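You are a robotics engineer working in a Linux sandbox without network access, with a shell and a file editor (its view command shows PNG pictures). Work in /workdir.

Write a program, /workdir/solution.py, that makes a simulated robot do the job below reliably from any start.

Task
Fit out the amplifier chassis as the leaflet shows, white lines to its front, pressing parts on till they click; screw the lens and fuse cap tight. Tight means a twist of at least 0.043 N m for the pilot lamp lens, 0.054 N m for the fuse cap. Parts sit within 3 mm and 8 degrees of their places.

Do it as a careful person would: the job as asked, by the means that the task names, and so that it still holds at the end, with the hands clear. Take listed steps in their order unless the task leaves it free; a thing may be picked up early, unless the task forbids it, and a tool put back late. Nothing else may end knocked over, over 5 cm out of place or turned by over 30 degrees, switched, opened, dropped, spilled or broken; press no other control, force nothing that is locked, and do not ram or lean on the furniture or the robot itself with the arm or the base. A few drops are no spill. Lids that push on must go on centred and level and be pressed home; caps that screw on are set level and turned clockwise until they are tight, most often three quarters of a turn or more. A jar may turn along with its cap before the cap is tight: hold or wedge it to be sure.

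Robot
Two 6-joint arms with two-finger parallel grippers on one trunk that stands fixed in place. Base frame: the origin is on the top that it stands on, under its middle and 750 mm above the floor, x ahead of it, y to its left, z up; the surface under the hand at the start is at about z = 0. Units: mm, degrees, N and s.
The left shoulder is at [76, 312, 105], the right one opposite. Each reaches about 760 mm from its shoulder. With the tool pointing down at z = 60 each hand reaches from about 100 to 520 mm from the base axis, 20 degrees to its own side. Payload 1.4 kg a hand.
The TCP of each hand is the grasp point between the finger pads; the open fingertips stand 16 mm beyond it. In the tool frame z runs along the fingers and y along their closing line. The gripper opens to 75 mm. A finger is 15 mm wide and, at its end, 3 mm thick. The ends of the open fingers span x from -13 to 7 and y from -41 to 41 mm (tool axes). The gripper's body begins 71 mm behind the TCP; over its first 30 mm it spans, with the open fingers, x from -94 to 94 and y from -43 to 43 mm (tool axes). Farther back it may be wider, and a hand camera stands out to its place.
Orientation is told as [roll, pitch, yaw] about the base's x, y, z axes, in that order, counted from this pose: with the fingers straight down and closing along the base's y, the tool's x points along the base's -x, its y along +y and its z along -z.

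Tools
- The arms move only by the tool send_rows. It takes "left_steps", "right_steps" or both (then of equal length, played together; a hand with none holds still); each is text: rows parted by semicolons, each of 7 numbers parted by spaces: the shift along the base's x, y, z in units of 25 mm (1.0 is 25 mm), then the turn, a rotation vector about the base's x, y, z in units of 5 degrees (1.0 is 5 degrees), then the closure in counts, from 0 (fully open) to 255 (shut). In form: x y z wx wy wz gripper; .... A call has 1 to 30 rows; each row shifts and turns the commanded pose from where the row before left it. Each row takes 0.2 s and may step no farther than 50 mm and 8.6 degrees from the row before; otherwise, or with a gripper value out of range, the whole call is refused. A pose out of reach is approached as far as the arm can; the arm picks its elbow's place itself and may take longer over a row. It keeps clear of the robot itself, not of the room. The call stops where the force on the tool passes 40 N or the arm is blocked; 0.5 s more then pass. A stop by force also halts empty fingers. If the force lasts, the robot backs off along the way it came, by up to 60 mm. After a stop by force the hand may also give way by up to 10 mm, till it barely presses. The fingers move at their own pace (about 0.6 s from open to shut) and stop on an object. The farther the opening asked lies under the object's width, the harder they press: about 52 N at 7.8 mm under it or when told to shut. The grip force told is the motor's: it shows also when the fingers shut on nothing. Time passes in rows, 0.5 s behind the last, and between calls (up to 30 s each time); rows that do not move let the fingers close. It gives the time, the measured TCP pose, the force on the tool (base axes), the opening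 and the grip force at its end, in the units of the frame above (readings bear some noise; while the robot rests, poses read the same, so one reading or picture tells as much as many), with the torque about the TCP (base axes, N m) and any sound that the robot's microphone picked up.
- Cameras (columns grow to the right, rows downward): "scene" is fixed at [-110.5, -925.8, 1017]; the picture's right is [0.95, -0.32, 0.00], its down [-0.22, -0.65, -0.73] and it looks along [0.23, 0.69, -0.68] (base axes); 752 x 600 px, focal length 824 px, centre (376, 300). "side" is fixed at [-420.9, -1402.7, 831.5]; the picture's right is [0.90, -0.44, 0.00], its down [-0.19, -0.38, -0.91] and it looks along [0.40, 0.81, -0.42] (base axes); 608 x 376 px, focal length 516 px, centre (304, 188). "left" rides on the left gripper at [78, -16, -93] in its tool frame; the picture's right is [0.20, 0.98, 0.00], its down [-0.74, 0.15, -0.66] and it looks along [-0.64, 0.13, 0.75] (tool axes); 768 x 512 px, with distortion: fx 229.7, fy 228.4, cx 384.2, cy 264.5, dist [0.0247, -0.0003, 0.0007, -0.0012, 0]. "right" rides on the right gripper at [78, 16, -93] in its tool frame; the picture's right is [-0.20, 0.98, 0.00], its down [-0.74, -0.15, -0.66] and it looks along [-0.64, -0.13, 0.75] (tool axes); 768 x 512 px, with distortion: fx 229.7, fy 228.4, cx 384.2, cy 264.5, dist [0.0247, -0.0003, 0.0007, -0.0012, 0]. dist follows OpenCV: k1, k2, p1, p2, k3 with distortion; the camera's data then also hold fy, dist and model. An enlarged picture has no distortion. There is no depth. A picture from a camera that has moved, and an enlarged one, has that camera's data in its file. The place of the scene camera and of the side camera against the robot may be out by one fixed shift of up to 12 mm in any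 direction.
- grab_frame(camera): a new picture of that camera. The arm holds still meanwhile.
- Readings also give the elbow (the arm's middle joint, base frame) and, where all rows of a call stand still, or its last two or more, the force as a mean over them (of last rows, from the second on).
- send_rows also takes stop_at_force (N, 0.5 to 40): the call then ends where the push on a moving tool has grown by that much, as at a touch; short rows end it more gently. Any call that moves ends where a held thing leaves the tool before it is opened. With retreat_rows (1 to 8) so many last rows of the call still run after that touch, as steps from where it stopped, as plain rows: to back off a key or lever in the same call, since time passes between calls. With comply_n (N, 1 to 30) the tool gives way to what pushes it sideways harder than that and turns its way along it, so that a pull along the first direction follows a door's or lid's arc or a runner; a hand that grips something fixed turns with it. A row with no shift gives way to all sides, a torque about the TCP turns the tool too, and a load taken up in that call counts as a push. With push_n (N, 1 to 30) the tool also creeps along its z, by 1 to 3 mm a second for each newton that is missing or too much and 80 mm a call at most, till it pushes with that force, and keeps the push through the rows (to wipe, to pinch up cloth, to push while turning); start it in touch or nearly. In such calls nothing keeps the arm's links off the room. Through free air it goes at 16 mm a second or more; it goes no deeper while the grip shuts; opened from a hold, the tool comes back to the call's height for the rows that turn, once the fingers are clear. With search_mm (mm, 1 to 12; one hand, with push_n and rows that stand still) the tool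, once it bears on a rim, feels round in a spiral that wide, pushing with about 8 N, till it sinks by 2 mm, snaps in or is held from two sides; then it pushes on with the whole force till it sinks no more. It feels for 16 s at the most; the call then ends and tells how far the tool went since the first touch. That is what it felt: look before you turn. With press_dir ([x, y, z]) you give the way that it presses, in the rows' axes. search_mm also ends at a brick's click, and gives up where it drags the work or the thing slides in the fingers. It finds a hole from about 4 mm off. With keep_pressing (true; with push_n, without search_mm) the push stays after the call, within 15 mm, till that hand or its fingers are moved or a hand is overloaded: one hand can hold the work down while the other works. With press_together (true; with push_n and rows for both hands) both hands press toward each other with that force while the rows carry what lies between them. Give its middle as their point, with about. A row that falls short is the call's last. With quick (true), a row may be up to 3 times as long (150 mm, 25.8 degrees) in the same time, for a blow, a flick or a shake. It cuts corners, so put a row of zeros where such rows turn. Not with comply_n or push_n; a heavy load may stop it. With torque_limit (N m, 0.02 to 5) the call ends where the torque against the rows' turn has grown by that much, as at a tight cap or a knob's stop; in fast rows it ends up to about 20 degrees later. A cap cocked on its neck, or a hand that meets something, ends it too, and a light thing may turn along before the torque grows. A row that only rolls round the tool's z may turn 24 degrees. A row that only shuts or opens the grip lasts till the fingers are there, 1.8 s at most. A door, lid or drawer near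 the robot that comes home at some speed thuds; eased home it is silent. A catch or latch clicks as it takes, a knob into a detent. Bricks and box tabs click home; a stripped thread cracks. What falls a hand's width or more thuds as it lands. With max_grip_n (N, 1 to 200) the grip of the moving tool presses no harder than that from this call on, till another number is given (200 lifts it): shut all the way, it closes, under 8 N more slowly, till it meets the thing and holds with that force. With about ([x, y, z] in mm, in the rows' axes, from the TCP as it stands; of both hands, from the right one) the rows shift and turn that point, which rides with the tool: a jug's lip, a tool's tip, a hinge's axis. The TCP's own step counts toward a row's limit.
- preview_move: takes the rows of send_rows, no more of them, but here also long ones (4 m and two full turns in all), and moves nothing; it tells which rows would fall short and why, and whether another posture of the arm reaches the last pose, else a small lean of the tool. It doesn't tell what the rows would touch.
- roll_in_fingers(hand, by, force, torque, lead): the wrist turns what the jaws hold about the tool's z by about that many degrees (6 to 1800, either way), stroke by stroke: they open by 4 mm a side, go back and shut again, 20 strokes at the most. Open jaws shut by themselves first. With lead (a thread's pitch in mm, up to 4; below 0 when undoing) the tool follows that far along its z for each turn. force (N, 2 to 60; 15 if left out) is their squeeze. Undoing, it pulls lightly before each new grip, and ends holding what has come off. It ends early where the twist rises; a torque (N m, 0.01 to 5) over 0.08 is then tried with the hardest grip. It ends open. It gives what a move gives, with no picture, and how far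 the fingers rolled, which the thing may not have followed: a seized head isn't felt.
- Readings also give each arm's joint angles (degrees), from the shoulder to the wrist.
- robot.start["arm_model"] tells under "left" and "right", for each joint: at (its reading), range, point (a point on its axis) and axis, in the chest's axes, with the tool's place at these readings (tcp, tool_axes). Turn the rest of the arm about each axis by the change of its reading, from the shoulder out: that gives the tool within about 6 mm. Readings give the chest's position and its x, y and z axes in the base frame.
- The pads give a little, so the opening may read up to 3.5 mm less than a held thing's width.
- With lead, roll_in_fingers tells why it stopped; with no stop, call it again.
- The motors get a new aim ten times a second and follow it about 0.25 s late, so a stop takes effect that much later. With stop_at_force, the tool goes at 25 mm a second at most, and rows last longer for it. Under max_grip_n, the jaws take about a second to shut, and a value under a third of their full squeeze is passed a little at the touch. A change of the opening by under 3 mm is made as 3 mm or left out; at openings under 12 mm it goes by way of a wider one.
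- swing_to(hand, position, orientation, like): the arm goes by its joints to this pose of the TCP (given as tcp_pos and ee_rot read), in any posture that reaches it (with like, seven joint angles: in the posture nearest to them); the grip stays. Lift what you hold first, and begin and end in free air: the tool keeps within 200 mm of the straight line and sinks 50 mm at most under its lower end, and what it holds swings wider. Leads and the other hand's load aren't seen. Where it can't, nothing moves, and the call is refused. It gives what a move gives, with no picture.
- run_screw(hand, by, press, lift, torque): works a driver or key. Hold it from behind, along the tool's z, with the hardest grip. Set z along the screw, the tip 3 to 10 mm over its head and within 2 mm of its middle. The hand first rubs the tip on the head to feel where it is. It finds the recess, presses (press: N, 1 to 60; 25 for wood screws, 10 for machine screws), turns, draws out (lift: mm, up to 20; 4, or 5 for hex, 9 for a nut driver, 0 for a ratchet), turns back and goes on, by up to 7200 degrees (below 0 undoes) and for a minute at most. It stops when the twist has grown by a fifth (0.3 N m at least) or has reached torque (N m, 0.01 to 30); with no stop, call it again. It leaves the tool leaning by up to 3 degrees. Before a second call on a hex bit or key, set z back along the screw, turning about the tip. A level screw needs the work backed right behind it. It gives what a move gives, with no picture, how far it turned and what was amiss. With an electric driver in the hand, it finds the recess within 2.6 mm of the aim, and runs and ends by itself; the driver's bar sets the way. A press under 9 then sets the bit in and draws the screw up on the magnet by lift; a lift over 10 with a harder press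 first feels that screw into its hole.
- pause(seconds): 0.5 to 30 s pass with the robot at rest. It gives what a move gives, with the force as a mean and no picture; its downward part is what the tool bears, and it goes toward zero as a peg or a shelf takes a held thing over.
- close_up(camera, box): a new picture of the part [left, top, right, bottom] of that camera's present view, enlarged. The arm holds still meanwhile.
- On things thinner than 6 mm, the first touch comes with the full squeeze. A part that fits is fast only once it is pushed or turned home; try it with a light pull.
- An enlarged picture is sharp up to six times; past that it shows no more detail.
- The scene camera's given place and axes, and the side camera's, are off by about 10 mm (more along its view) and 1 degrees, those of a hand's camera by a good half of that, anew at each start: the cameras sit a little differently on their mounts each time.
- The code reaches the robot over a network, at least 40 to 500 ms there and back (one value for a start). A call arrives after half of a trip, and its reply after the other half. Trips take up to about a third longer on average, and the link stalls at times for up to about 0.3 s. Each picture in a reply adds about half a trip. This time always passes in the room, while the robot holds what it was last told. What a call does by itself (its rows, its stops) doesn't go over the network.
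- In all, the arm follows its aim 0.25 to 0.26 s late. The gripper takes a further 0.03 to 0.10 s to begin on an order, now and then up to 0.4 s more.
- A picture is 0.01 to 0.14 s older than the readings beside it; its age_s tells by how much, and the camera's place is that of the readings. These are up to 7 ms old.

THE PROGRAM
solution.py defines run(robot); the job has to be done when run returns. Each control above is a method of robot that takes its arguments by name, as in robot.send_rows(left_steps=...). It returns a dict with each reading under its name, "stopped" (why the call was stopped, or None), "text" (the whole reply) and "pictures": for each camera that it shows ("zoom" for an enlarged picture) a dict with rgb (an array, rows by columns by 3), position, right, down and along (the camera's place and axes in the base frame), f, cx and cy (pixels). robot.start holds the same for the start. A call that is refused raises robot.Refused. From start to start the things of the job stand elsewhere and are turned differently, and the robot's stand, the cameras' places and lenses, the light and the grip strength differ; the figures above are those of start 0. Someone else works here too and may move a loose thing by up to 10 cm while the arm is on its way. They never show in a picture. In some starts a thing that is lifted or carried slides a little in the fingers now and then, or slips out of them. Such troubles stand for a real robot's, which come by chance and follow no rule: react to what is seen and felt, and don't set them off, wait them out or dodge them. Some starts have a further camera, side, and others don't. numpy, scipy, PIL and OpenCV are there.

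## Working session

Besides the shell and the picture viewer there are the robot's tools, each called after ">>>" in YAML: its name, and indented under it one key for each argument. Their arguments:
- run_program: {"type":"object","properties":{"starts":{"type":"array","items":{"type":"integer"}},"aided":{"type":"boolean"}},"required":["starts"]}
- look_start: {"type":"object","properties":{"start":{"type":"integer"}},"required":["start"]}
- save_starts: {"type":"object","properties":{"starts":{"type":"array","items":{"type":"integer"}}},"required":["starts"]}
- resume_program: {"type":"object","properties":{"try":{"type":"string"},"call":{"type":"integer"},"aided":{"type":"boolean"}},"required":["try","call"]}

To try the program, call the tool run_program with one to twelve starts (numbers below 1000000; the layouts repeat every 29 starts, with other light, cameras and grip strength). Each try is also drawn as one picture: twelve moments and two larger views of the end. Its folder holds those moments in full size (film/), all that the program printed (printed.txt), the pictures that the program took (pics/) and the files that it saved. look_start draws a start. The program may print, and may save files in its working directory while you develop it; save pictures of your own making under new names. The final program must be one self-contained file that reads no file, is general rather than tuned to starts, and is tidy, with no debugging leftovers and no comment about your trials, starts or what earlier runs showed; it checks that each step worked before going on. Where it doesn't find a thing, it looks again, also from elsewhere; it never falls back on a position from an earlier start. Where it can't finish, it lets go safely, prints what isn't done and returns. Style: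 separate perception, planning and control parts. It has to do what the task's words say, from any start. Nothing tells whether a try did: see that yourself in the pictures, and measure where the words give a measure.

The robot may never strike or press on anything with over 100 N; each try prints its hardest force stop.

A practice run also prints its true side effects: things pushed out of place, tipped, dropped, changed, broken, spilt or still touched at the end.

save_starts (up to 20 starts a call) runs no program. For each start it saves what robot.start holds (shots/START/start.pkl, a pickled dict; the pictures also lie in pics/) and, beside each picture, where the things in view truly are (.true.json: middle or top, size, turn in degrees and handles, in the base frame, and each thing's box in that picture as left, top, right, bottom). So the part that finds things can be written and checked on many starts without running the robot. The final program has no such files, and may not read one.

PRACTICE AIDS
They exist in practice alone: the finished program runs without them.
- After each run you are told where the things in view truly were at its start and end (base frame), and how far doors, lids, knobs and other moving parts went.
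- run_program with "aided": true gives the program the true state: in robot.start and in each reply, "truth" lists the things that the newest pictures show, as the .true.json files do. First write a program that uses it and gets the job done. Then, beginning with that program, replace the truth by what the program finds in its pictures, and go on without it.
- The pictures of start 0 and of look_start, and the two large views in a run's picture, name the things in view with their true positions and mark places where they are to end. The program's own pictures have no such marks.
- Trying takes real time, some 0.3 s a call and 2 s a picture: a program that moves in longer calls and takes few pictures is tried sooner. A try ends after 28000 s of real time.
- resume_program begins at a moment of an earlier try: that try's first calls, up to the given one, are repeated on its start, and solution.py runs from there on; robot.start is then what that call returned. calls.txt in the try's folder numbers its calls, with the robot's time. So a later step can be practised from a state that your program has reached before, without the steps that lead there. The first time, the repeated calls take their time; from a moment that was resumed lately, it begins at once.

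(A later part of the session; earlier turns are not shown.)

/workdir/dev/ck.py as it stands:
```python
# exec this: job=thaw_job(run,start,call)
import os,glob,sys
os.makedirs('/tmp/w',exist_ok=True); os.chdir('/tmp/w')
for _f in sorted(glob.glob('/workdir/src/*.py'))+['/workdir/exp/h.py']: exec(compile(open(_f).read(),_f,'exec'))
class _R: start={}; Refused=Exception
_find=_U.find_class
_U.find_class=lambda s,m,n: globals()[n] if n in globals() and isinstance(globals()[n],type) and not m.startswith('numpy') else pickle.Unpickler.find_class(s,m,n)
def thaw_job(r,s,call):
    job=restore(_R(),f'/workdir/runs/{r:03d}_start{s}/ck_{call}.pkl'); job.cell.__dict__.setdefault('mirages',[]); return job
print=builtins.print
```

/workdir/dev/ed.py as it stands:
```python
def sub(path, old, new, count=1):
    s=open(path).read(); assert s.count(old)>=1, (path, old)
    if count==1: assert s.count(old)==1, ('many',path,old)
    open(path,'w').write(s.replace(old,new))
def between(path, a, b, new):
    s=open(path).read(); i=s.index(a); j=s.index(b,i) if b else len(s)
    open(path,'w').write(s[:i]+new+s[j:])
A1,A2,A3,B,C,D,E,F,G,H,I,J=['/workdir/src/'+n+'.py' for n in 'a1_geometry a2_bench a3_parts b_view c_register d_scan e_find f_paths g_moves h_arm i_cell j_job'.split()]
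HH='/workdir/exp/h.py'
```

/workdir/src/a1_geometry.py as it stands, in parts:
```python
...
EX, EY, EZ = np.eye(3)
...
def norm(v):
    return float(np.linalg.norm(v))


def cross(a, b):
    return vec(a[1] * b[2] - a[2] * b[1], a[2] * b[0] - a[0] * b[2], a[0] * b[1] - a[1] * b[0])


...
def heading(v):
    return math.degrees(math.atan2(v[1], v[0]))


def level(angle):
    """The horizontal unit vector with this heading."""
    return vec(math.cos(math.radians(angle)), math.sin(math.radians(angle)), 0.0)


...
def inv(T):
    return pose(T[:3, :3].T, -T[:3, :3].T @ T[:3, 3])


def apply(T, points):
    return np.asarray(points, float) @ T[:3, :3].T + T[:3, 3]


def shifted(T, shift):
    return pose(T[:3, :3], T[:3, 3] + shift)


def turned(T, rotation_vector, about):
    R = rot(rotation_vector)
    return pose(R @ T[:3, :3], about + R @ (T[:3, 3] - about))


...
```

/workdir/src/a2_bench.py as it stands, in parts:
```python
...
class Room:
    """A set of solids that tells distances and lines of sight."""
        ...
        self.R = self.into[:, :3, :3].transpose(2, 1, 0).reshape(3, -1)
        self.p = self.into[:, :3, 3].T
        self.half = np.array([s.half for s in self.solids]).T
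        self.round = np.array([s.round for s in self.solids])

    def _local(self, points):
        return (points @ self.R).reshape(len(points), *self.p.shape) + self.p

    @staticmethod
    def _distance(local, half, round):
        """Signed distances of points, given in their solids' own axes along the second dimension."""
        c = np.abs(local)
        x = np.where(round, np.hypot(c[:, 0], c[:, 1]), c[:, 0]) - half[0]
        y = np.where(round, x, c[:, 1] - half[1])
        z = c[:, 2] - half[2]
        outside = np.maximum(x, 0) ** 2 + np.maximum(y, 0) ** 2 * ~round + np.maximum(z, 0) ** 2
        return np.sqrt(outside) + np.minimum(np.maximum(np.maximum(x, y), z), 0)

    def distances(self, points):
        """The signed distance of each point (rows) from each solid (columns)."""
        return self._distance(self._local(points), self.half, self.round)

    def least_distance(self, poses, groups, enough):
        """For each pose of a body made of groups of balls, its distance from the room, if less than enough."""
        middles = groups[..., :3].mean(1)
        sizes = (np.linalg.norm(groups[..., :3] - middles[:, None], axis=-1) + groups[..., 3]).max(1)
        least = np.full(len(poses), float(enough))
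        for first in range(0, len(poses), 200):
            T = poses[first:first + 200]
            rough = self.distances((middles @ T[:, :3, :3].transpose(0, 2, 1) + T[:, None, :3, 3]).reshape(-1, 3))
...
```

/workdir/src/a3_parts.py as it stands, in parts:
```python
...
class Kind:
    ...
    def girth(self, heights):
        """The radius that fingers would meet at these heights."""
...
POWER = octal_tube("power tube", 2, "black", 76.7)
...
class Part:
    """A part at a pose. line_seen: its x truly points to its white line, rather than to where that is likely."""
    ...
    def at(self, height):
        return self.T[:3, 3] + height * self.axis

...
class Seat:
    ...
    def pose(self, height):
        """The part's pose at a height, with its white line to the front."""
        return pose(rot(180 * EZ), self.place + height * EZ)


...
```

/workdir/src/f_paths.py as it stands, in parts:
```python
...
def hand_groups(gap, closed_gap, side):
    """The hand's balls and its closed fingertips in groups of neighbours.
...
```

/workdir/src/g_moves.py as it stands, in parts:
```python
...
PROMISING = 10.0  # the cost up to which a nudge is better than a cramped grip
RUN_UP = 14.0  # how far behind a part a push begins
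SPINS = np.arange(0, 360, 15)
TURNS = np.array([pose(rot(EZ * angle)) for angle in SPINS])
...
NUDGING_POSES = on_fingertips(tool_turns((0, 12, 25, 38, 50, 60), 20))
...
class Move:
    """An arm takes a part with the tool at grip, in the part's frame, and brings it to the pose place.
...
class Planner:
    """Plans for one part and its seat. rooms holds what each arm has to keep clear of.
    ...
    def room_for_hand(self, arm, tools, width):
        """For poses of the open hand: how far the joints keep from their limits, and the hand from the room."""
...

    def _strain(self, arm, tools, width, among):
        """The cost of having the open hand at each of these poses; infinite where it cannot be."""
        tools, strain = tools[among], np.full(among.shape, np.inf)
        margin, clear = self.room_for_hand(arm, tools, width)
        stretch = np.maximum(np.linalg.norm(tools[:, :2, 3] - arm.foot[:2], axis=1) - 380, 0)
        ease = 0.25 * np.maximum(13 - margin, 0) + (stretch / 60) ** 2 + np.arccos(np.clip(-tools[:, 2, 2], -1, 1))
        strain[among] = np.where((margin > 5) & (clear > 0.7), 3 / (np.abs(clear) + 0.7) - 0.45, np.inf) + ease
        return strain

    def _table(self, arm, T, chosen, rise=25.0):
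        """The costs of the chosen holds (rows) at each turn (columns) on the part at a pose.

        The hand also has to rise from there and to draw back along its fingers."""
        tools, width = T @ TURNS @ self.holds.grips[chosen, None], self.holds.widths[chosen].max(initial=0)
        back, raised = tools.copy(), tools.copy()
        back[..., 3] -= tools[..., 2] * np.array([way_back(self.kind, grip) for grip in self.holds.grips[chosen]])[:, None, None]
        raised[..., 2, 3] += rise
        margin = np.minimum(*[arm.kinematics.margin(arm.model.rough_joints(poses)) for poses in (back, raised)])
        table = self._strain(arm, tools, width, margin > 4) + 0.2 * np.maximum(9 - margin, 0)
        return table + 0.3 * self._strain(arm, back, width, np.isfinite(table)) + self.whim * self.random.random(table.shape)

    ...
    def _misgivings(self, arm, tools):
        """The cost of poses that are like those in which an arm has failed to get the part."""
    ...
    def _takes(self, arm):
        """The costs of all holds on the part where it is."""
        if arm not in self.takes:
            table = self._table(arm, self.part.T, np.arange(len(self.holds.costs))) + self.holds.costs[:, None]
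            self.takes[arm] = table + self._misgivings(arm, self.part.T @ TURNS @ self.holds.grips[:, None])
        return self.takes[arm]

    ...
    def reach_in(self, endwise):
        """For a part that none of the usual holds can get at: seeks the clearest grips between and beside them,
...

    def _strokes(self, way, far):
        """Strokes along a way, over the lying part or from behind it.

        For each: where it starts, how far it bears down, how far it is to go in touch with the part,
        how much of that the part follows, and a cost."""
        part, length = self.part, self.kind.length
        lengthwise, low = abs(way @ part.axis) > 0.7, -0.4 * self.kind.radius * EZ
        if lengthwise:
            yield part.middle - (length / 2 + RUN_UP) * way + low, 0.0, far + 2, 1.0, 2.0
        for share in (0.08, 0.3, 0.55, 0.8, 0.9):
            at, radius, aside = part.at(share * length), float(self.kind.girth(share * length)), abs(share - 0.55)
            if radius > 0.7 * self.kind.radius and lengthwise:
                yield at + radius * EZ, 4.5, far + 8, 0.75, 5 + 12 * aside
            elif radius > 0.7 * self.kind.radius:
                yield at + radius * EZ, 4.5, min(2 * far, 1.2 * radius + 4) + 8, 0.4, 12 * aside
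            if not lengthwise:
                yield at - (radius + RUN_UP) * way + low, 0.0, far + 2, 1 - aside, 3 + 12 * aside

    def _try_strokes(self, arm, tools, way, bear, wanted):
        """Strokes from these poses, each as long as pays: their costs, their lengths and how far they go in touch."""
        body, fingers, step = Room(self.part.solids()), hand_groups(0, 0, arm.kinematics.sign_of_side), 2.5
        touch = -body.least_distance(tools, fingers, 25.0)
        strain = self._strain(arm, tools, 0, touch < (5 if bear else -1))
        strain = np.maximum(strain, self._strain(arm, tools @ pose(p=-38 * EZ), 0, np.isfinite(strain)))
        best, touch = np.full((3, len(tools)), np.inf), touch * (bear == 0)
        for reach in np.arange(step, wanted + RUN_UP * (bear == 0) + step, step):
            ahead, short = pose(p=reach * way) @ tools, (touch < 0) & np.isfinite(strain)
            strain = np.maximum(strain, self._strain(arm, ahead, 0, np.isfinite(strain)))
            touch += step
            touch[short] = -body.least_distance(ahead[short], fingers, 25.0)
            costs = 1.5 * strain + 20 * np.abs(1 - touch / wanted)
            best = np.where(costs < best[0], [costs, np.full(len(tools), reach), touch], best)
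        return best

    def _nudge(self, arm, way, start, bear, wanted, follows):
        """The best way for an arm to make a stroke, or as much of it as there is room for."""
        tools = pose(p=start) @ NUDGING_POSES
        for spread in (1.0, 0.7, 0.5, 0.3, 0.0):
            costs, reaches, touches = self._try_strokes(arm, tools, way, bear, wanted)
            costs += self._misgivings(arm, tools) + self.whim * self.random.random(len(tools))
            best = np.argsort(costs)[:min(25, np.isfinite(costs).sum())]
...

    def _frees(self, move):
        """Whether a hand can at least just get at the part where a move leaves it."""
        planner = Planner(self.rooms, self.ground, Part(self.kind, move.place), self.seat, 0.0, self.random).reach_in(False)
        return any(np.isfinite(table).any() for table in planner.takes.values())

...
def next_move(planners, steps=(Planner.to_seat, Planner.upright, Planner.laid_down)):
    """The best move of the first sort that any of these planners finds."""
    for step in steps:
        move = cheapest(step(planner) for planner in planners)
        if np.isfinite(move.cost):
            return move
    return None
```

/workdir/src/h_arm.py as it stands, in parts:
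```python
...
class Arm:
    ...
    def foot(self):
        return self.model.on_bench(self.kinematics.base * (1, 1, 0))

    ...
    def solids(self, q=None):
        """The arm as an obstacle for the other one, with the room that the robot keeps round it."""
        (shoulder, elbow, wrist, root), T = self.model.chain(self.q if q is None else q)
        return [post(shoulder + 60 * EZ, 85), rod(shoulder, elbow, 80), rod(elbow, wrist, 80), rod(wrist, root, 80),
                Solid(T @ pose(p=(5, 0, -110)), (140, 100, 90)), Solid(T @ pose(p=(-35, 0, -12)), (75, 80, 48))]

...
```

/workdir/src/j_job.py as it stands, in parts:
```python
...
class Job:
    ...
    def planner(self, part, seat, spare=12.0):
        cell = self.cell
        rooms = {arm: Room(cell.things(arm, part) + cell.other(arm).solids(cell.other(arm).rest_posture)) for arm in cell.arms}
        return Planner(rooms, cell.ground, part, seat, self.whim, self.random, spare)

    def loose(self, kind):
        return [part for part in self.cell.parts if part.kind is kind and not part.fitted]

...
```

```bash
cd /workdir; cat l.sh; ./l.sh 029 180 80 330 200 | grep -iE "choose|PRINT|MOVE" | head -20; cat exp/h.py
```

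```text
#!/bin/sh
# ./l.sh RUN START [from] [to] [width]
grep -v "joints allow a turn" runs/$1_start$2/log.txt | grep -v "^ *[0-9]* *[0-9]*      [a-z]* .* sc[0-9]*$" | cut -c1-${5:-170} | sed -n "${3:-1},${4:-9999}p"
 209   357   again #33 cam0.4 True moved 2.4 like 0.72 capacitor [-31.6 336.2 24.7] t90.0 l-36 | err [ 0.4 1.2 -0.3] t90
 213   364   grip moved [0.4 -0.7 -0.7] foot[-11.7 363.8 24.7] t90.0 F[0.1 0.2 -0.1] Mz-0.02 gap31.0 g59 aim[0.1 0.9 0.3]
 215   367 PRINT capacitor: the capacitor has left the fingers
 222   380   again #35 cam0.2 True moved 1.7 like 0.64 capacitor [-32.3 336.4 24.9] t90.0 l-34 | err [-0.3 -1.6 -0.1] t90
 226   387   grip moved [0.9 -0.5 -0.1] foot[-13.3 364.6 24.9] t90.0 F[0.6 -1.5 2.4] Mz0.03 gap30.8 g60 aim[-0.7 -0.1 0.9]
 236   404   release foot[-64. 310.8 8.4] t0.9 F[0.1 0.7 -1.3] Mz0.03 gap30.8 g60 aim[-0.4 -1.3 -1. ] moved [-0. 0.2 2.2]
 240   411   again #37 cam0.3 True moved 1.9 like 1.23 capacitor [-65.8 312.1 41.4] t0.0 l51 | err [-0.8 0.1 -1.6] t0 dl1
 244   417   grip moved [0.2 -0.1 -0.7] foot[-65.8 312.1 7.4] t0.0 F[-0.3 0.3 0.6] Mz-0.01 gap30.8 g59 aim[0.5 0.1 0.1]
 249   431 PRINT capacitor: the capacitor has slid in the fingers
 261   453   release foot[-62.9 326.8 7.9] t0.5 F[-0.4 0.8 -0.8] Mz0.01 gap30.6 g59 aim[-1.7 -1.7 -0.5] moved [0. 0. 0.]
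 266   462   again #41 cam0.1 True moved 1.2 like 1.32 capacitor [-62.5 325.7 42.2] t0.0 l-91? | err [ 0.5 -0.3 -0.8] t0 dl-93
 269   467   again #42 cam0.1 True moved 1.1 like 1.35 capacitor [-62.7 326.8 41.8] t0.0 l3? | err [ 0.3 0.8 -1.2] t0 dl1
 272   472   again #43 cam0.1 True moved 1.8 like 1.33 capacitor [-63. 325. 42.1] t0.0 l-19? | err [-0. -1. -0.9] t0 dl-21
 275   476   again #44 cam0.3 True moved 0.9 like 1.34 capacitor [-62.4 325.6 42.2] t0.0 l-19? | err [ 0.6 -0.4 -0.8] t0 dl-21
 278   481   again #45 cam0.3 True moved 1.0 like 1.34 capacitor [-62.5 326.5 41.9] t0.0 l3? | err [ 0.5 0.5 -1.1] t0 dl1
 281   486   again #46 cam0.5 True moved 2.3 like 1.24 capacitor [-63.9 324.7 41.6] t0.0 l-49? | err [-0.9 -1.3 -1.4] t0 dl-51
 284   489   again #47 cam0.4 True moved 0.9 like 1.31 capacitor [-63.2 325. 42.1] t0.0 l-52? | err [-0.2 -1. -0.9] t0 dl-54
 287   494   again #48 cam0.3 True moved 1.0 like 1.31 capacitor [-62.8 325.7 42.6] t0.0 l-49? | err [ 0.2 -0.3 -0.4] t0 dl-51
 290   498   again #49 cam0.3 True moved 1.2 like 1.34 capacitor [-62.7 326.7 42. ] t0.0 l8? | err [ 0.3 0.7 -1. ] t0 dl6
 293   502   again #50 cam0.2 True moved 0.7 like 1.34 capacitor [-62.6 326.4 41.4] t0.0 l2 | err [ 0.4 0.4 -1.6] t0 dl-0

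# ---------------------------------------------------------------- development harness
import resource, pickle, time, builtins, traceback, os
np.set_printoptions(precision=1,suppress=True,linewidth=190)
_out=open('log.txt','w'); _pk=open('views.pkl','wb')
START=int(os.getcwd().split('start')[-1]) if 'start' in os.getcwd() else 0
CYS={0:100,1:200,2:100,3:200,4:200,5:200,6:200,7:50,8:100,9:200,10:100,11:150,12:200,13:200,14:150,15:50,16:100,17:100,18:150,19:200,20:200,21:200,22:200,23:150,24:100,25:100,26:100,27:50,28:150}
NAMES={POWER:'power',RECTIFIER:'rect',CAPACITOR:'filter',PREAMP:'preamp',SHIELD:'tube sh',FUSE:'mains',LENS:'pilot',CAP:'fuse cap',BLACK_KNOB:'ampl',RED_KNOB:'ampl'}
class H: t=0; calls=0; truth=[]; n=0; job=None; loud=False; t0=time.time()
def log(*a): builtins.print(f'{H.calls:4d} {H.t:5.0f}',*[re.sub(' +',' ',str(x)).replace('[ ','[') if isinstance(x,np.ndarray) else x for x in a],file=_out,flush=True)
def print(*a):
    log('PRINT',*a)
    if a[0].startswith(('LEFT','Stopped')): builtins.print(*a)
def usage(): r=resource.getrusage(0); return f'cpu {r.ru_utime+r.ru_stime:.0f} mem {r.ru_maxrss//1024} real {time.time()-H.t0:.0f}'
class Spy:
    def __init__(s,robot): s.robot=robot; s.start=robot.start; s.Refused=robot.Refused
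    def __getattr__(s,n):
        f=getattr(s.robot,n)
        def g(**k):
            H.calls+=1
            try: r=f(**k)
            except s.Refused as e: log('   REFUSED',str(e)[:300]); raise
            H.t=r.get('t',H.t)
            if r.get('truth'): H.truth=r['truth']
            if n not in('grab_frame','close_up'):
                x=' | '.join(l for l in r['text'].split('\n') if not l.startswith(('left_','right_','chest','t:','truth')) and l.strip() and 'joints allow' not in l and not l.startswith('stops so far'))
                if x: log('   >',x[:260])
            return r
        return g
def true_of(part):
    ts=[(vec(*t['centre'])-(259.0,CYS[START%29],0),t) for t in H.truth if t['name'].startswith(NAMES[part.kind]) and 'centre' in t]
    if not ts: return None
    p,t=min(ts,key=lambda x:norm(x[0]-part.middle)); return p,t['yaw']-90,t['tilt']
def tell(part):
    s=f"{part.kind.name[:9]} {re.sub(' +',' ',str(part.middle))} t{part.tilt:.1f}"+(f" l{heading(part.T[:3,0]):.0f}{'' if part.line_seen else '?'}" if part.kind.line else ''); t=true_of(part)
    if t and norm(t[0]-part.middle)<25: s+=f" | err {re.sub(' +',' ',str(part.middle-t[0]))} t{t[2]}"+(f" dl{wrap(heading(part.T[:3,0])-t[1]):.0f}" if part.kind.line and t[2]<30 else '')
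    return s
def keep(view,tag,**more):
    d={k:v for k,v in view.__dict__.items() if k!='rgb'}; H.n+=1
    d.update(more,tag=tag,n=H.n,call=H.calls,shot=dict(view.shot.__dict__),truth=H.truth,jpg=cv2.imencode('.jpg',view.rgb[...,::-1],[cv2.IMWRITE_JPEG_QUALITY,95])[1],
             parts=[(p.kind.name,p.T.copy(),p.line_seen,p.fitted) for p in H.job.cell.parts])
    pickle.dump(d,_pk); _pk.flush(); return f'#{H.n}'
class _P(pickle.Pickler):
    def persistent_id(s,o):
        if isinstance(o,Spy): return 'robot'
        if isinstance(o,Kind): return 'kind:'+o.name
        if isinstance(o,Ground): return 'ground'
        if isinstance(o,type) and globals().get(o.__name__) is o and o.__module__==Spy.__module__: return o.__name__
class _U(pickle.Unpickler):
    def persistent_load(s,n):
        if n.startswith('kind:'): return next(k for k in KINDS if k.name==n[5:])
        return s.spy if n=='robot' else Ground() if n=='ground' else globals()[n]
def checkpoint(): _P(open(f'ck_{H.calls}.pkl','wb')).dump((H.calls,H.job))
def restore(robot,path):
    u=_U(open(path,'rb')); u.spy=Spy(robot); H.calls,H.job=u.load(); return H.job
def hook(owner,name):
    def deco(f):
        old=owner[name] if isinstance(owner,dict) else getattr(owner,name)
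        def new(*a,**k): return f(old,*a,**k)
        owner.__setitem__(name,new) if isinstance(owner,dict) else setattr(owner,name,new)
    return deco
def st(arm):
    r=arm.reply; T=arm.tool; A=arm.aimed
    s=f"F{vec(*r[arm.name+'_force'])} Mz{r[arm.name+'_moment'][2]:.2f} gap{arm.gap:.1f} g{r[arm.name+'_gripper_force']:.0f} aim{A[:3,3]-T[:3,3]}"
    return re.sub(' +',' ',(f"foot{arm.part.T[:3,3]} t{arm.part.tilt:.1f} " if arm.part else f"tcp{T[:3,3]} ")+s).replace('[ ','[')
G=globals()
@hook(Cell,'scan_of')
def _(old,cell,arm,whole,view,target,without=None):
    s=old(cell,arm,whole,view,target,without); s.tag=keep(view,'scan',arm=arm.name,target=target,placed=whole.placed,without=next((i for i,p in enumerate(cell.parts) if p is without),None))
    s.tag+=('' if whole.placed else ' unplaced')+f' cam{norm(whole.eye-arm.model.camera(whole.shot)[:3,3]):.1f}'; return s
@hook(Cell,'overview')
def _(old,cell,arm):
    T=arm.tool; v=old(cell,arm); d=arm.tool[:3,3]-T[:3,3]
    if norm(d)>1.5 and not cell.unseen[arm.name]: log('   model moved',d)
    return v
@hook(G,'find_again')
def _(old,part,scan,ground,others):
    m=part.middle; r=old(part,scan,ground,others); log('  again',scan.tag,r,f'moved {norm(part.middle-m):.1f} like {likeness(part,[scan]):.2f}',tell(part)); pickle.dump(dict(tag='result',n=H.n,kind=part.kind.name,T=part.T),_pk); return r
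@hook(G,'find_in_hand')
def _(old,part,tool,scan):
    m=part.middle; r=old(part,tool,scan); log('  inhand',scan.tag,'SLID' if r else '','by',part.middle-m,f'like {likeness(part,[scan]):.2f}',tell(part)); pickle.dump(dict(tag='result',n=H.n,kind=part.kind.name,T=part.T),_pk); return r
@hook(G,'find_in_place')
def _(old,part,scans):
    r=old(part,scans); log('  inplace',scans[0].tag,r,f'like {likeness(part,scans):.2f}',tell(part)); pickle.dump(dict(tag='result',n=H.n,kind=part.kind.name,T=part.T),_pk); return r
@hook(Cell,'survey')
def _(old,cell,arm):
    n=len(cell.parts); old(cell,arm); log('SURVEY',arm.name,arm.model.x[:6],'leaflet',None if cell.leaflet is None else vec(*cell.leaflet[:2,3],heading(cell.leaflet[:3,0])),'missing',{k.name:c for k,c in cell.missing().items() if c and (k in LAID_OUT[arm.name] or k is FUSE)},usage())
    for p in cell.parts[n:]: log('    ',tell(p),f'sc{p.score:.0f}')
@hook(Cell,'search')
def _(old,cell,kind,near,*a,**k):
    log(' SEARCH',kind.name,near); before=list(cell.parts); r=old(cell,kind,near,*a,**k); log(' searched',r,[tell(p) for p in cell.parts if p not in before]); return r
@hook(Job,'fill')
def _(old,job,seat):
    checkpoint(); log('SEAT',seat.name,seat.kind.name,usage()); old(job,seat)
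@hook(Job,'take')
def _(old,job,m,tool): old(job,m,tool); log('  taken',st(m.arm))
@hook(Job,'nudge')
def _(old,job,m,tool):
    H.loud=True
    try: old(job,m,tool)
    finally: H.loud=False
@hook(Job,'approach')
def _(old,job,m):
    tool=m.part.T@m.grip; log(' TAKE',m.arm.name,'SEAT' if m.seated else 'park' if m.stroke is None else 'ROLL',f"c{m.cost:.1f}",m.part.middle,f"t{m.part.tilt:.0f} lean{angle_between(m.grip[:3,2],-EZ):.0f} h{m.grip[2,3]:.0f} gap{m.gap:.0f} tool{angle_between(tool[:3,2],-EZ):.0f}>{angle_between((m.place@m.grip)[:3,2],-EZ):.0f} to",m.place[:3,3],f't{angle_between(m.place[:3,2],EZ):.0f}')
    r=old(job,m)
    if r is None: log('  replan')
    return r
@hook(Arm,'grip')
def _(old,arm,part,force):
    T=arm.tool; old(arm,part,force); log('  grip moved',arm.tool[:3,3]-T[:3,3],st(arm))
@hook(Arm,'release')
def _(old,arm,gap,gently=False):
    T=arm.tool; s=st(arm); old(arm,gap,gently); log('  release',s,'moved',arm.tool[:3,3]-T[:3,3])
@hook(Arm,'press')
def _(old,arm,q,force): r=old(arm,q,force); log('  press',force,st(arm),'CLICK' if arm.clicked else ''); return r
@hook(Arm,'close_in')
def _(old,arm,T,*a):
    n=H.calls; r=old(arm,T,*a); d=(inv(T)@arm.tool)[:3,3]
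    if not r or norm(d)>1.5: log('    close_in',r,H.calls-n,d,st(arm))
    return r
@hook(Cell,'get_clear')
def _(old,cell,arm):
    T=arm.tool; old(cell,arm); log('   get_clear',arm.name,arm.tool[:3,3]-T[:3,3])
@hook(Arm,'twist')
def _(old,arm,poses,torque):
    T=arm.tool; r=old(arm,poses,torque); log('  twist',f'{len(poses)*6} got {-heading((arm.tool@inv(T))[:3,0])%360:.0f}',r,st(arm)); return r
@hook(Arm,'glide')
def _(old,arm,*poses,**k):
    old(arm,*poses,**k)
    if H.loud: log('    glide',len(poses),st(arm))
@hook(Arm,'settle')
def _(old,arm,T,*a):
    d=pose_gap(arm.tool,T); n=H.calls; loud,H.loud=H.loud,False; old(arm,T,*a); H.loud=loud; e=pose_gap(arm.tool,T)
    if max(e)>1.2 or H.loud: log(f'    settle {d[0]:.1f}/{d[1]:.1f} > {e[0]:.1f}/{e[1]:.1f} in {H.calls-n}')
@hook(Arm,'rub')
def _(old,arm,poses,force): old(arm,poses,force); log('    rub',force,st(arm))
for _n in('slip_past','touch_down','is_stuck','is_caught'):
    @hook(Job,_n)
    def _(old,job,*a,_n=_n):
        loud,H.loud=H.loud,True
        try: r=old(job,*a)
        finally: H.loud=loud
        log('  '+_n,r); return r
@hook(Job,'sweep')
def _(old,*a): r=old(*a); log('  sweep',r); return r
@hook(Cell,'travel')
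def _(old,cell,arm,goal,gap=None):
    t=H.t; old(cell,arm,goal,gap); d=pose_gap(arm.tool,arm.model.tool(goal))
    if d[0]>5 or H.t-t>14: log(f'   travel off {d[0]:.1f}/{d[1]:.1f} {H.t-t:.0f}s',arm.q,goal)
SUBSETS=None
def run(robot):
    cv2.setNumThreads(1); job=H.job=Job(Spy(robot))
    try:
        if SUBSETS: job.seats=[job.seats[i] for i in SUBSETS[START//29%len(SUBSETS)]]
        try: job.run()
        except (Setback,GiveUp) as reason: print(f"Stopped: {reason}.")
        job.finish(); print('LEFT',[s.name for s in job.seats],usage())
    except Exception: log(traceback.format_exc()); builtins.print('EXC')
```

```bash
cd /workdir; grep -nE "TAKE|PRINT|SEAT |grip moved|taken" runs/029_start180/log.txt | head -24 | cut -c1-200; grep -n "power" runs/029_start180/log.txt | head -8 | cut -c1-200
```

```text
23:  79   132 SEAT first power socket power tube cpu 36 mem 329 real 292
24:  79   132  TAKE left SEAT c3.7 [71.9 251. 51.7] t0 lean0 h58 gap28 tool0>0 to [51. 140. 61.] t0
26:  86   143   grip moved [-0.3 0. -0.8] foot[72. 250.8 12.5] t0.0 F[0.6 0.9 0.4] Mz0.01 gap27.4 g59 aim[0.5 0.2 1. ]
27:  87   145   taken foot[69.4 249.3 32.2] t0.6 F[-0.7 -0.1 -1.1] Mz-0.03 gap27.4 g59 aim[1.4 1.5 5.3]
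36: 100   161 SEAT second power socket power tube cpu 37 mem 329 real 363
37: 100   161  TAKE left park c59.0 [154.9 453.2 16. ] t93 lean93 h8 gap32 tool24>4 to [-95. 438.5 25. ] t90
40: 107   179   grip moved [-5.8 -2.1 -3.6] foot[149.2 491.8 17.4] t92.8 F[-3.1 -2.2 0.8] Mz0.07 gap19.3 g59 aim[5.6 1.4 1.9]
41: 108   182   taken foot[112.2 470.6 34.7] t92.0 F[-1. -0.5 -0.7] Mz0.01 gap19.3 g59 aim[0.8 1.5 6.5]
50: 118   197  TAKE left park c20.2 [-96.1 399.3 19.9] t90 lean57 h54 gap28 tool33>57 to [-95. 385. 9.] t0
52: 125   206   grip moved [-0.1 -0.2 -0.2] foot[-97.2 436.7 25.9] t92.8 F[0.4 -0.7 0.7] Mz0.03 gap27.0 g59 aim[0.2 1.1 1.2]
53: 126   210   taken foot[-146. 434.9 45.5] t92.1 F[-0.5 -0.1 -0.6] Mz-0.01 gap27.0 g59 aim[-1.4 1.6 5.2]
60: 135   226  TAKE left SEAT c3.7 [-95.1 385.3 48.1] t0 lean0 h58 gap28 tool0>0 to [51. 78. 61.] t0
62: 142   239   grip moved [-0.1 -0.2 -0.1] foot[-94.8 385.8 8.9] t0.0 F[-0.6 -0.3 -0.5] Mz0.01 gap27.2 g60 aim[0.8 0.2 -0.1]
63: 143   241   taken foot[-96.5 385.1 29.2] t0.9 F[0. -0.4 -1.4] Mz-0.01 gap27.2 g59 aim[0.4 0.3 4.6]
72: 158   262 SEAT rectifier socket rectifier cpu 45 mem 329 real 588
73: 158   262  TAKE left park c22.3 [-6.5 423.4 24.9] t92 lean57 h57 gap28 tool35>57 to [-50. 415. 9.] t0
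75: 166   279   grip moved [-0.6 -0.4 -0.7] foot[-42.6 449.3 26.4] t92.2 F[0.6 0.6 0.2] Mz0.00 gap26.8 g59 aim[0.2 0.2 0.3]
76: 167   281   taken foot[-39.7 448.9 48.1] t92.3 F[-1.1 -0.4 -0.8] Mz-0.01 gap26.8 g59 aim[1.7 0.4 3.9]
83: 176   297  TAKE left SEAT c6.5 [-50.5 414.4 53.2] t1 lean12 h68 gap28 tool11>12 to [51. 16. 61.] t0
87: 182   308  TAKE left SEAT c5.7 [-50.1 414.7 52.9] t0 lean12 h68 gap28 tool12>12 to [51. 16. 61.] t0
89: 190   326   grip moved [1.2 -1.2 -2. ] foot[-49.5 414.8 9.3] t0.0 F[0.5 -1.1 -0.3] Mz0.01 gap27.5 g59 aim[-0.4 0.7 1.4]
90: 191   327   taken foot[-50.6 412.8 29. ] t0.5 F[-0.5 -0.9 -1.6] Mz0.00 gap27.5 g59 aim[0.5 1.1 5.3]
99: 206   350 SEAT capacitor socket capacitor cpu 51 mem 329 real 781
100: 206   350  TAKE left park c19.8 [-33.8 336.6 25.5] t90 lean50 h39 gap32 tool41>50 to [-65. 310. 9.] t0
6:  43    81      power tub [ 71.9 251. 51.7] t0.0 l150 | err [-0.1 0. 0.7] t0 dl0 sc203
7:  43    81      power tub [154.9 453.2 16. ] t92.8 l-175 | err [0.9 0.2 1. ] t93 sc195
23:  79   132 SEAT first power socket power tube cpu 36 mem 329 real 292
25:  82   137   again #16 cam0.5 True moved 0.7 like 0.75 power tub [ 72. 250.8 51. ] t0.0 l150 | err [ 0. -0.2 0. ] t0 dl0
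28:  90   149   inhand #17 cam0.1  by [0.7 0.9 -0. ] like 0.71 power tub [ 53.7 142.7 120.9] t0.3 l-180 | err [ 0.7 -0.3 -0.1] t0 dl0
35: 100   161   inplace #18 cam0.2 True like 0.69 power tub [ 51. 140. 99.5] t0.0 l-180 | err [0. 0. 0.5] t0 dl0
36: 100   161 SEAT second power socket power tube cpu 37 mem 329 real 363
38: 103   172   again #19 cam0.3 True moved 0.8 like 0.63 power tub [154.5 453.7 15.5] t92.8 l-173 | err [0.5 0.7 0.5] t93
```

```bash
cd /workdir; cat > dev/p8.py <<'E'
exec(open('/workdir/dev/ck.py').read())
job=thaw_job(30,226,157); seat=job.seats[0]; part=job.loose(POWER)[0]; T0=part.T.copy()
for d,hd in ((10,100),(14,100),(18,98),(24,95),(30,95)):
  for spare in (12,7):
    part.T=shifted(turned(T0,(hd-103)*EZ,Part(POWER,T0).at(14)),-d*EY); t=time.time()
    p=job.planner(part,seat,spare); u=min(p._takes(a).min() for a in p.rooms)
    p=p.reach_in(False); r=min(p._takes(a).min() for a in p.rooms)
    m=next_move([p])
    print(d,spare,'usual',round(u,1),'reach',round(r,1),m and (round(m.cost,1),apply(part.T@m.grip,16*EZ).round(),(part.T@m.grip)[:3,2].round(2),(part.T@m.grip)[:3,0].round(2),m.gap,m.place[:3,2].round(2)),f'{time.time()-t:.1f}s')
E
timeout 500 python dev/p8.py
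```

```text
10 12 usual inf reach inf None 1.6s
10 7 usual inf reach inf None 1.6s
14 12 usual inf reach inf None 1.6s
14 7 usual inf reach inf None 1.6s
18 12 usual inf reach inf None 1.7s
18 7 usual inf reach inf None 1.6s
24 12 usual inf reach inf None 1.7s
24 7 usual inf reach inf None 1.6s
30 12 usual inf reach inf None 1.6s
30 7 usual inf reach inf None 1.6s
```

```bash
cd /workdir; cat > /tmp/e.py <<'E'
exec(open('/workdir/dev/ed.py').read())
between(G,"    def _strokes(self, way, far):","    def _frees(self",'''    def _strokes(self, way, far):
        """Strokes along a way, over the lying part or from behind it.

        For each: where it starts, how far it bears down, how far it is to go in touch with the part,
        how much of that the part follows, and a cost."""
        part, length = self.part, self.kind.length
        lengthwise, low = abs(way @ part.axis) > 0.7, -0.4 * self.kind.radius * EZ
        if lengthwise:
            yield part.middle - (length / 2 + 10) * way + low, 0.0, far + 2, 1.0, 2.0
        for share in (0.08, 0.3, 0.55, 0.8, 0.9):
            at, radius, aside = part.at(share * length), float(self.kind.girth(share * length)), abs(share - 0.55)
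            if radius > 0.7 * self.kind.radius and lengthwise:
                yield at + radius * EZ, 4.5, far + 8, 0.75, 5 + 12 * aside
            elif radius > 0.7 * self.kind.radius:
                yield at + radius * EZ, 4.5, min(2 * far, 1.2 * radius + 4) + 8, 0.4, 12 * aside
            if not lengthwise:
                yield at - (radius + 10) * way + low, 0.0, far + 2, 1 - aside, 3 + 12 * aside

    def _try_strokes(self, arm, tools, reaches, way, bear):
        """For strokes from these poses: their strain, by how much they lack room, and how far they go in touch."""
        def ahead(far):
            poses = tools.copy()
            poses[:, :3, 3] += np.outer(far, way)
            return poses

        body, fingers = Room(self.part.solids()), hand_groups(0, 0, arm.kinematics.sign_of_side)
        stations = (tools @ pose(p=-38 * EZ), tools, ahead(reaches / 2), ahead(reaches))
        margin, clear = np.min([self.room_for_hand(arm, poses, 0) for poses in stations], 0)
        apart = body.least_distance(tools, fingers, 25.0)
        strain, spare = self._strain_of(arm, tools, margin, np.maximum(clear, 0.7)), np.minimum(margin - 5, clear - 0.7)
        if bear:
            return strain, np.maximum(-np.minimum(spare, apart + 5), 0), reaches
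        sunk = -body.least_distance(ahead(apart + 5), fingers, 25.0)
        lack = np.maximum(-np.min([spare, apart - 2, sunk - 3.3], 0), 0)
        return strain + 0.15 * np.maximum(7 - apart, 0), lack, reaches - apart - 5 + sunk

    def _nudge(self, arm, way, start, bear, wanted, follows):
        """The best way for an arm to make a stroke, or as much of it as there is room for."""
        tools = pose(p=start) @ NUDGING_POSES
        reaches, offsets = wanted * self.random.choice([0.4, 1.0], len(tools)) + 7 * (bear == 0), np.zeros((len(tools), 3))
        for step in range(14):
            strain, lack, touch = self._try_strokes(arm, tools, reaches, way, bear)
            costs = 1.5 * strain + 20 * np.abs(1 - touch / wanted) + 0.03 * np.sum(np.cross(offsets, way) ** 2, 1)
            costs += self._misgivings(arm, tools) + self.whim * self.random.random(len(tools))
            best = np.argsort(costs + 4 * lack)[:25]
            found = [i for i in best if lack[i] < 0.3 and follows * touch[i] > 4]
            if step == 13 or lack[best].min() > 14 - 2 * step + 12 * (step > 5) or found and costs[found[0]] < 3 + step:
                break
            parents = np.concatenate([best, self.random.choice(best, 300)])
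            jolts = self.random.normal(size=(len(parents), 7)) * 0.87 ** step * (np.arange(len(parents)) >= len(best))[:, None]
            shifts = 2.5 * jolts[:, 3:6] * (bear == 0)
            tools = np.array([shifted(turned(tools[i], 8 * jolt[:3], start + offsets[i]), shift) for i, jolt, shift in zip(parents, jolts, shifts)])
            reaches, offsets = reaches[parents] + 3 * jolts[:, 6], offsets[parents] + shifts
        if not found:
            return Move(np.inf)
        i, down, end = found[0], -bear * EZ, (reaches[found[0]] + 2) * way
        stroke = [3 * EZ, down, down, down, end + down, end + down, end + 10 * EZ] if bear else [0 * EZ, end, end, end, 0 * EZ]
        return Move(costs[i], arm, self.part, inv(self.part.T) @ tools[i], place=shifted(self.part.T, follows * touch[i] * way), stroke=stroke)

''')
sub(G,"RUN_UP = 14.0  # how far behind a part a push begins\n","")
between(G,"    def _strain(self, arm, tools, width, among):","    def _table(",'''    @staticmethod
    def _strain_of(arm, tools, margin, clear):
        stretch = np.maximum(np.linalg.norm(tools[:, :2, 3] - arm.foot[:2], axis=1) - 380, 0)
        ease = 0.25 * np.maximum(13 - margin, 0) + (stretch / 60) ** 2 + np.arccos(np.clip(-tools[:, 2, 2], -1, 1))
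        return 3 / (np.abs(clear) + 0.7) - 0.45 + ease

    def _strain(self, arm, tools, width, among):
        """The cost of having the open hand at each of these poses; infinite where it cannot be."""
        tools, strain = tools[among], np.full(among.shape, np.inf)
        margin, clear = self.room_for_hand(arm, tools, width)
        strain[among] = np.where((margin > 5) & (clear > 0.7), self._strain_of(arm, tools, margin, clear), np.inf)
        return strain

''')
E
python /tmp/e.py
cat > dev/p9.py <<'E'
exec(open('/workdir/dev/ck.py').read())
job=thaw_job(30,226,157); seat=job.seats[0]; part=job.loose(POWER)[0]
p=job.planner(part,seat); arm=job.cell.arms[0]; way=level(heading(part.axis)); room=p.rooms[arm]
start,bear,wanted,follows,cost=next(p._strokes(way,25))
old=Planner._try_strokes
def tr(self,arm,tools,reaches,*a):
    r=np.array(old(self,arm,tools,reaches,*a)); k=np.argmin(1.5*r[0]+4*r[1]-0.8*r[2])
    print('  ',r[:,k].round(1).tolist(),round(reaches[k]),tools[k,:3,2].round(1).tolist(),tools[k,:3,0].round(1).tolist(),apply(tools[k],16*EZ).round().tolist())
    return r
for k in range(6):
    Planner._try_strokes=tr if k==0 else old
    t=time.time(); m=p._nudge(arm,way,start,bear,wanted,follows); print(m.cost,m.place is not None and m.place[:3,3]-part.T[:3,3],time.time()-t)
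E
timeout 300 python dev/p9.py
```

```text
   [4.7, 5.9, 37.1] 34 [0.4, 0.4, -0.8] [-0.1, -0.9, -0.5] [180.0, 400.0, 15.0]
   [4.4, 6.6, 40.8] 38 [0.3, 0.0, -0.9] [0.2, -1.0, 0.1] [182.0, 385.0, 10.0]
   [4.4, 5.6, 42.2] 40 [0.4, 0.4, -0.8] [0.1, -0.9, -0.4] [177.0, 399.0, 22.0]
   [4.6, 5.6, 41.4] 39 [0.4, 0.3, -0.9] [0.1, -1.0, -0.3] [178.0, 398.0, 19.0]
   [3.4, 4.9, 32.0] 40 [0.3, 0.4, -0.9] [-0.1, -0.9, -0.4] [181.0, 394.0, 25.0]
   [3.1, 5.4, 33.4] 41 [0.4, 0.4, -0.8] [-0.1, -0.9, -0.5] [182.0, 391.0, 20.0]
inf False 0.704704999923706
inf False 0.7031490802764893
inf False 0.7071533203125
inf False 0.7320294380187988
inf False 0.7475199699401855
inf False 0.7175436019897461
```

```bash
cd /workdir; cat > /tmp/e.py <<'E'
exec(open('/workdir/dev/ed.py').read())
sub(G,"self.random.choice([0.4, 1.0], len(tools)) + 7 * (bear == 0)","self.random.choice([0.1, 1.0], len(tools)) + 7 * (bear == 0)")
sub(G,"best = np.argsort(costs + 4 * lack)[:25]","best = np.argsort(costs + (4 + step / 2) * lack)[:25]")
sub(G,"if step == 13 or lack[best].min() > 14 - 2 * step + 12 * (step > 5) or found and costs[found[0]] < 3 + step:","if step == 15 or lack[best].min() > 8 - step / 2 or found and costs[found[0]] < 3 + step:")
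sub(G,"for step in range(14):","for step in range(16):")
sub(G,"* 0.87 ** step *","* 0.9 ** step *")
E
python /tmp/e.py; sed -i 's/k=np.argmin(1.5\*r\[0\]+4\*r\[1\]-0.8\*r\[2\])/k=np.argmin(1.5*r[0]+6*r[1]+20*abs(1-r[2]\/27))/' dev/p9.py; timeout 300 python dev/p9.py
```

```text
   [5.2, 6.2, 24.9] 34 [0.4, -0.0, -0.9] [-0.2, 1.0, -0.1] [180.0, 388.0, 12.0]
   [3.4, 6.3, 28.1] 36 [0.4, -0.1, -0.9] [-0.3, 0.9, -0.3] [186.0, 390.0, 15.0]
   [2.9, 5.4, 27.3] 37 [0.5, -0.1, -0.9] [-0.4, 0.9, -0.3] [180.0, 387.0, 20.0]
   [3.8, 4.5, 27.1] 29 [0.3, 0.0, -1.0] [0.1, -1.0, 0.0] [181.0, 386.0, 17.0]
   [3.8, 4.5, 27.1] 29 [0.3, 0.0, -1.0] [0.1, -1.0, 0.0] [181.0, 386.0, 17.0]
   [3.3, 4.3, 26.3] 31 [0.3, -0.0, -1.0] [-0.0, -1.0, 0.0] [173.0, 383.0, 16.0]
   [3.8, 3.7, 26.6] 28 [0.2, 0.0, -1.0] [0.1, -1.0, 0.0] [182.0, 387.0, 16.0]
   [3.2, 3.6, 25.7] 30 [0.1, 0.0, -1.0] [0.1, -1.0, -0.0] [178.0, 382.0, 16.0]
   [3.2, 3.6, 25.7] 30 [0.1, 0.0, -1.0] [0.1, -1.0, -0.0] [178.0, 382.0, 16.0]
   [3.2, 3.5, 27.3] 31 [0.1, -0.0, -1.0] [0.0, -1.0, 0.0] [177.0, 383.0, 16.0]
   [3.2, 3.5, 27.3] 31 [0.1, -0.0, -1.0] [0.0, -1.0, 0.0] [177.0, 383.0, 16.0]
inf False 1.2675211429595947
inf False 1.277956247329712
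inf False 1.2894654273986816
inf False 0.8817095756530762
inf False 0.8996856212615967
inf False 1.409395694732666
```

```bash
cd /workdir; cat > /tmp/e.py <<'E'
exec(open('/workdir/dev/ed.py').read())
sub(G,"best = np.argsort(costs + (4 + step / 2) * lack)[:25]","best = np.argsort(costs + (3 + lack) * lack)[:25]")
E
python /tmp/e.py; sed -i 's/6\*r\[1\]+20/(3+r[1])*r[1]+20/' dev/p9.py; timeout 300 python dev/p9.py
```

```text
   [5.2, 6.2, 24.9] 34 [0.4, -0.0, -0.9] [-0.2, 1.0, -0.1] [180.0, 388.0, 12.0]
   [4.5, 5.8, 31.2] 33 [0.4, 0.5, -0.7] [-0.2, -0.7, -0.6] [183.0, 403.0, 21.0]
   [3.1, 5.2, 23.8] 32 [0.6, -0.1, -0.8] [-0.4, 0.8, -0.4] [182.0, 389.0, 22.0]
   [2.7, 4.0, 26.1] 42 [0.3, 0.1, -0.9] [0.3, -1.0, -0.0] [184.0, 379.0, 22.0]
   [2.7, 3.8, 28.0] 45 [0.3, 0.1, -0.9] [0.3, -0.9, 0.0] [182.0, 377.0, 23.0]
   [2.7, 3.4, 29.9] 43 [0.3, 0.1, -0.9] [0.3, -0.9, -0.0] [182.0, 382.0, 23.0]
   [2.7, 3.4, 29.9] 43 [0.3, 0.1, -0.9] [0.3, -0.9, -0.0] [182.0, 382.0, 23.0]
   [2.6, 3.1, 27.5] 39 [0.2, 0.1, -1.0] [0.4, -0.9, 0.0] [180.0, 383.0, 23.0]
   [2.6, 3.1, 27.5] 39 [0.2, 0.1, -1.0] [0.4, -0.9, 0.0] [180.0, 383.0, 23.0]
   [2.6, 3.1, 27.5] 39 [0.2, 0.1, -1.0] [0.4, -0.9, 0.0] [180.0, 383.0, 23.0]
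   [2.6, 3.1, 27.5] 39 [0.2, 0.1, -1.0] [0.4, -0.9, 0.0] [180.0, 383.0, 23.0]
   [2.6, 2.9, 26.5] 38 [0.2, 0.1, -1.0] [0.4, -0.9, -0.0] [179.0, 382.0, 23.0]
inf False 1.3210186958312988
inf False 1.6859779357910156
inf False 1.7034015655517578
inf False 1.7158379554748535
inf False 1.7721643447875977
inf False 1.8168346881866455
```

```bash
cd /workdir; cat > /tmp/e.py <<'E'
exec(open('/workdir/dev/ed.py').read())
sub(G,"wanted * self.random.choice([0.1, 1.0], len(tools)) + 7 * (bear == 0)","np.full(len(tools), 12.0)")
sub(G,"best = np.argsort(costs + (3 + lack) * lack)[:25]","best = np.argsort(costs + (3 + 2 * lack) * lack)[:25]")
sub(G,"reaches[parents] + 3 * jolts[:, 6], offsets","reaches[parents] + jolts[:, 6] * np.where(lack[parents], 2, wanted / 3), offsets")
sub(G,"found and costs[found[0]] < 3 + step:","found and costs[found[0]] < 3 + step / 2:")
E
python /tmp/e.py; sed -i 's/(3+r\[1\])/(3+2*r[1])/' dev/p9.py; timeout 300 python dev/p9.py
```

```text
   [4.7, 5.9, 15.1] 12 [0.4, 0.4, -0.8] [-0.1, -0.9, -0.5] [180.0, 400.0, 15.0]
   [3.9, 5.0, 11.0] 11 [0.2, 0.1, -1.0] [0.1, -1.0, -0.1] [178.0, 388.0, 14.0]
   [4.0, 3.9, 11.9] 11 [0.2, 0.0, -1.0] [-0.0, -1.0, -0.0] [178.0, 388.0, 15.0]
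   [3.4, 0.5, -2.0] 6 [0.5, 0.3, -0.8] [-0.3, 0.9, 0.2] [178.0, 390.0, 15.0]
   [3.2, 0.0, -3.1] 12 [0.4, 0.3, -0.8] [-0.2, 0.9, 0.3] [180.0, 383.0, 13.0]
   [3.0, 0.0, -0.5] 8 [0.4, 0.4, -0.8] [-0.2, 0.9, 0.3] [175.0, 389.0, 13.0]
   [3.0, 0.0, -0.5] 8 [0.4, 0.4, -0.8] [-0.2, 0.9, 0.3] [175.0, 389.0, 13.0]
   [3.0, 0.0, -0.5] 8 [0.4, 0.4, -0.8] [-0.2, 0.9, 0.3] [175.0, 389.0, 13.0]
   [3.2, 0.0, 1.0] 16 [0.4, 0.4, -0.8] [-0.3, 0.9, 0.3] [178.0, 382.0, 13.0]
   [3.2, 0.0, 1.0] 16 [0.4, 0.4, -0.8] [-0.3, 0.9, 0.3] [178.0, 382.0, 13.0]
   [3.2, 0.0, 1.0] 16 [0.4, 0.4, -0.8] [-0.3, 0.9, 0.3] [178.0, 382.0, 13.0]
   [3.8, 0.0, 2.3] 11 [0.4, 0.5, -0.8] [-0.2, 0.9, 0.4] [177.0, 388.0, 12.0]
   [3.1, 0.0, 0.9] 9 [0.4, 0.4, -0.8] [-0.3, 0.9, 0.3] [175.0, 389.0, 13.0]
   [3.6, 0.0, 3.2] 14 [0.3, 0.5, -0.8] [-0.2, 0.9, 0.5] [174.0, 387.0, 10.0]
   [3.6, 0.0, 3.2] 14 [0.3, 0.5, -0.8] [-0.2, 0.9, 0.5] [174.0, 387.0, 10.0]
   [3.6, 0.0, 3.2] 14 [0.3, 0.5, -0.8] [-0.2, 0.9, 0.5] [174.0, 387.0, 10.0]
inf False 1.6035943031311035
inf False 1.5941619873046875
inf False 1.505554437637329
24.245071066996143 [-0.9  4.1  0. ] 1.5500168800354004
inf False 1.5288715362548828
inf False 1.6446824073791504
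```

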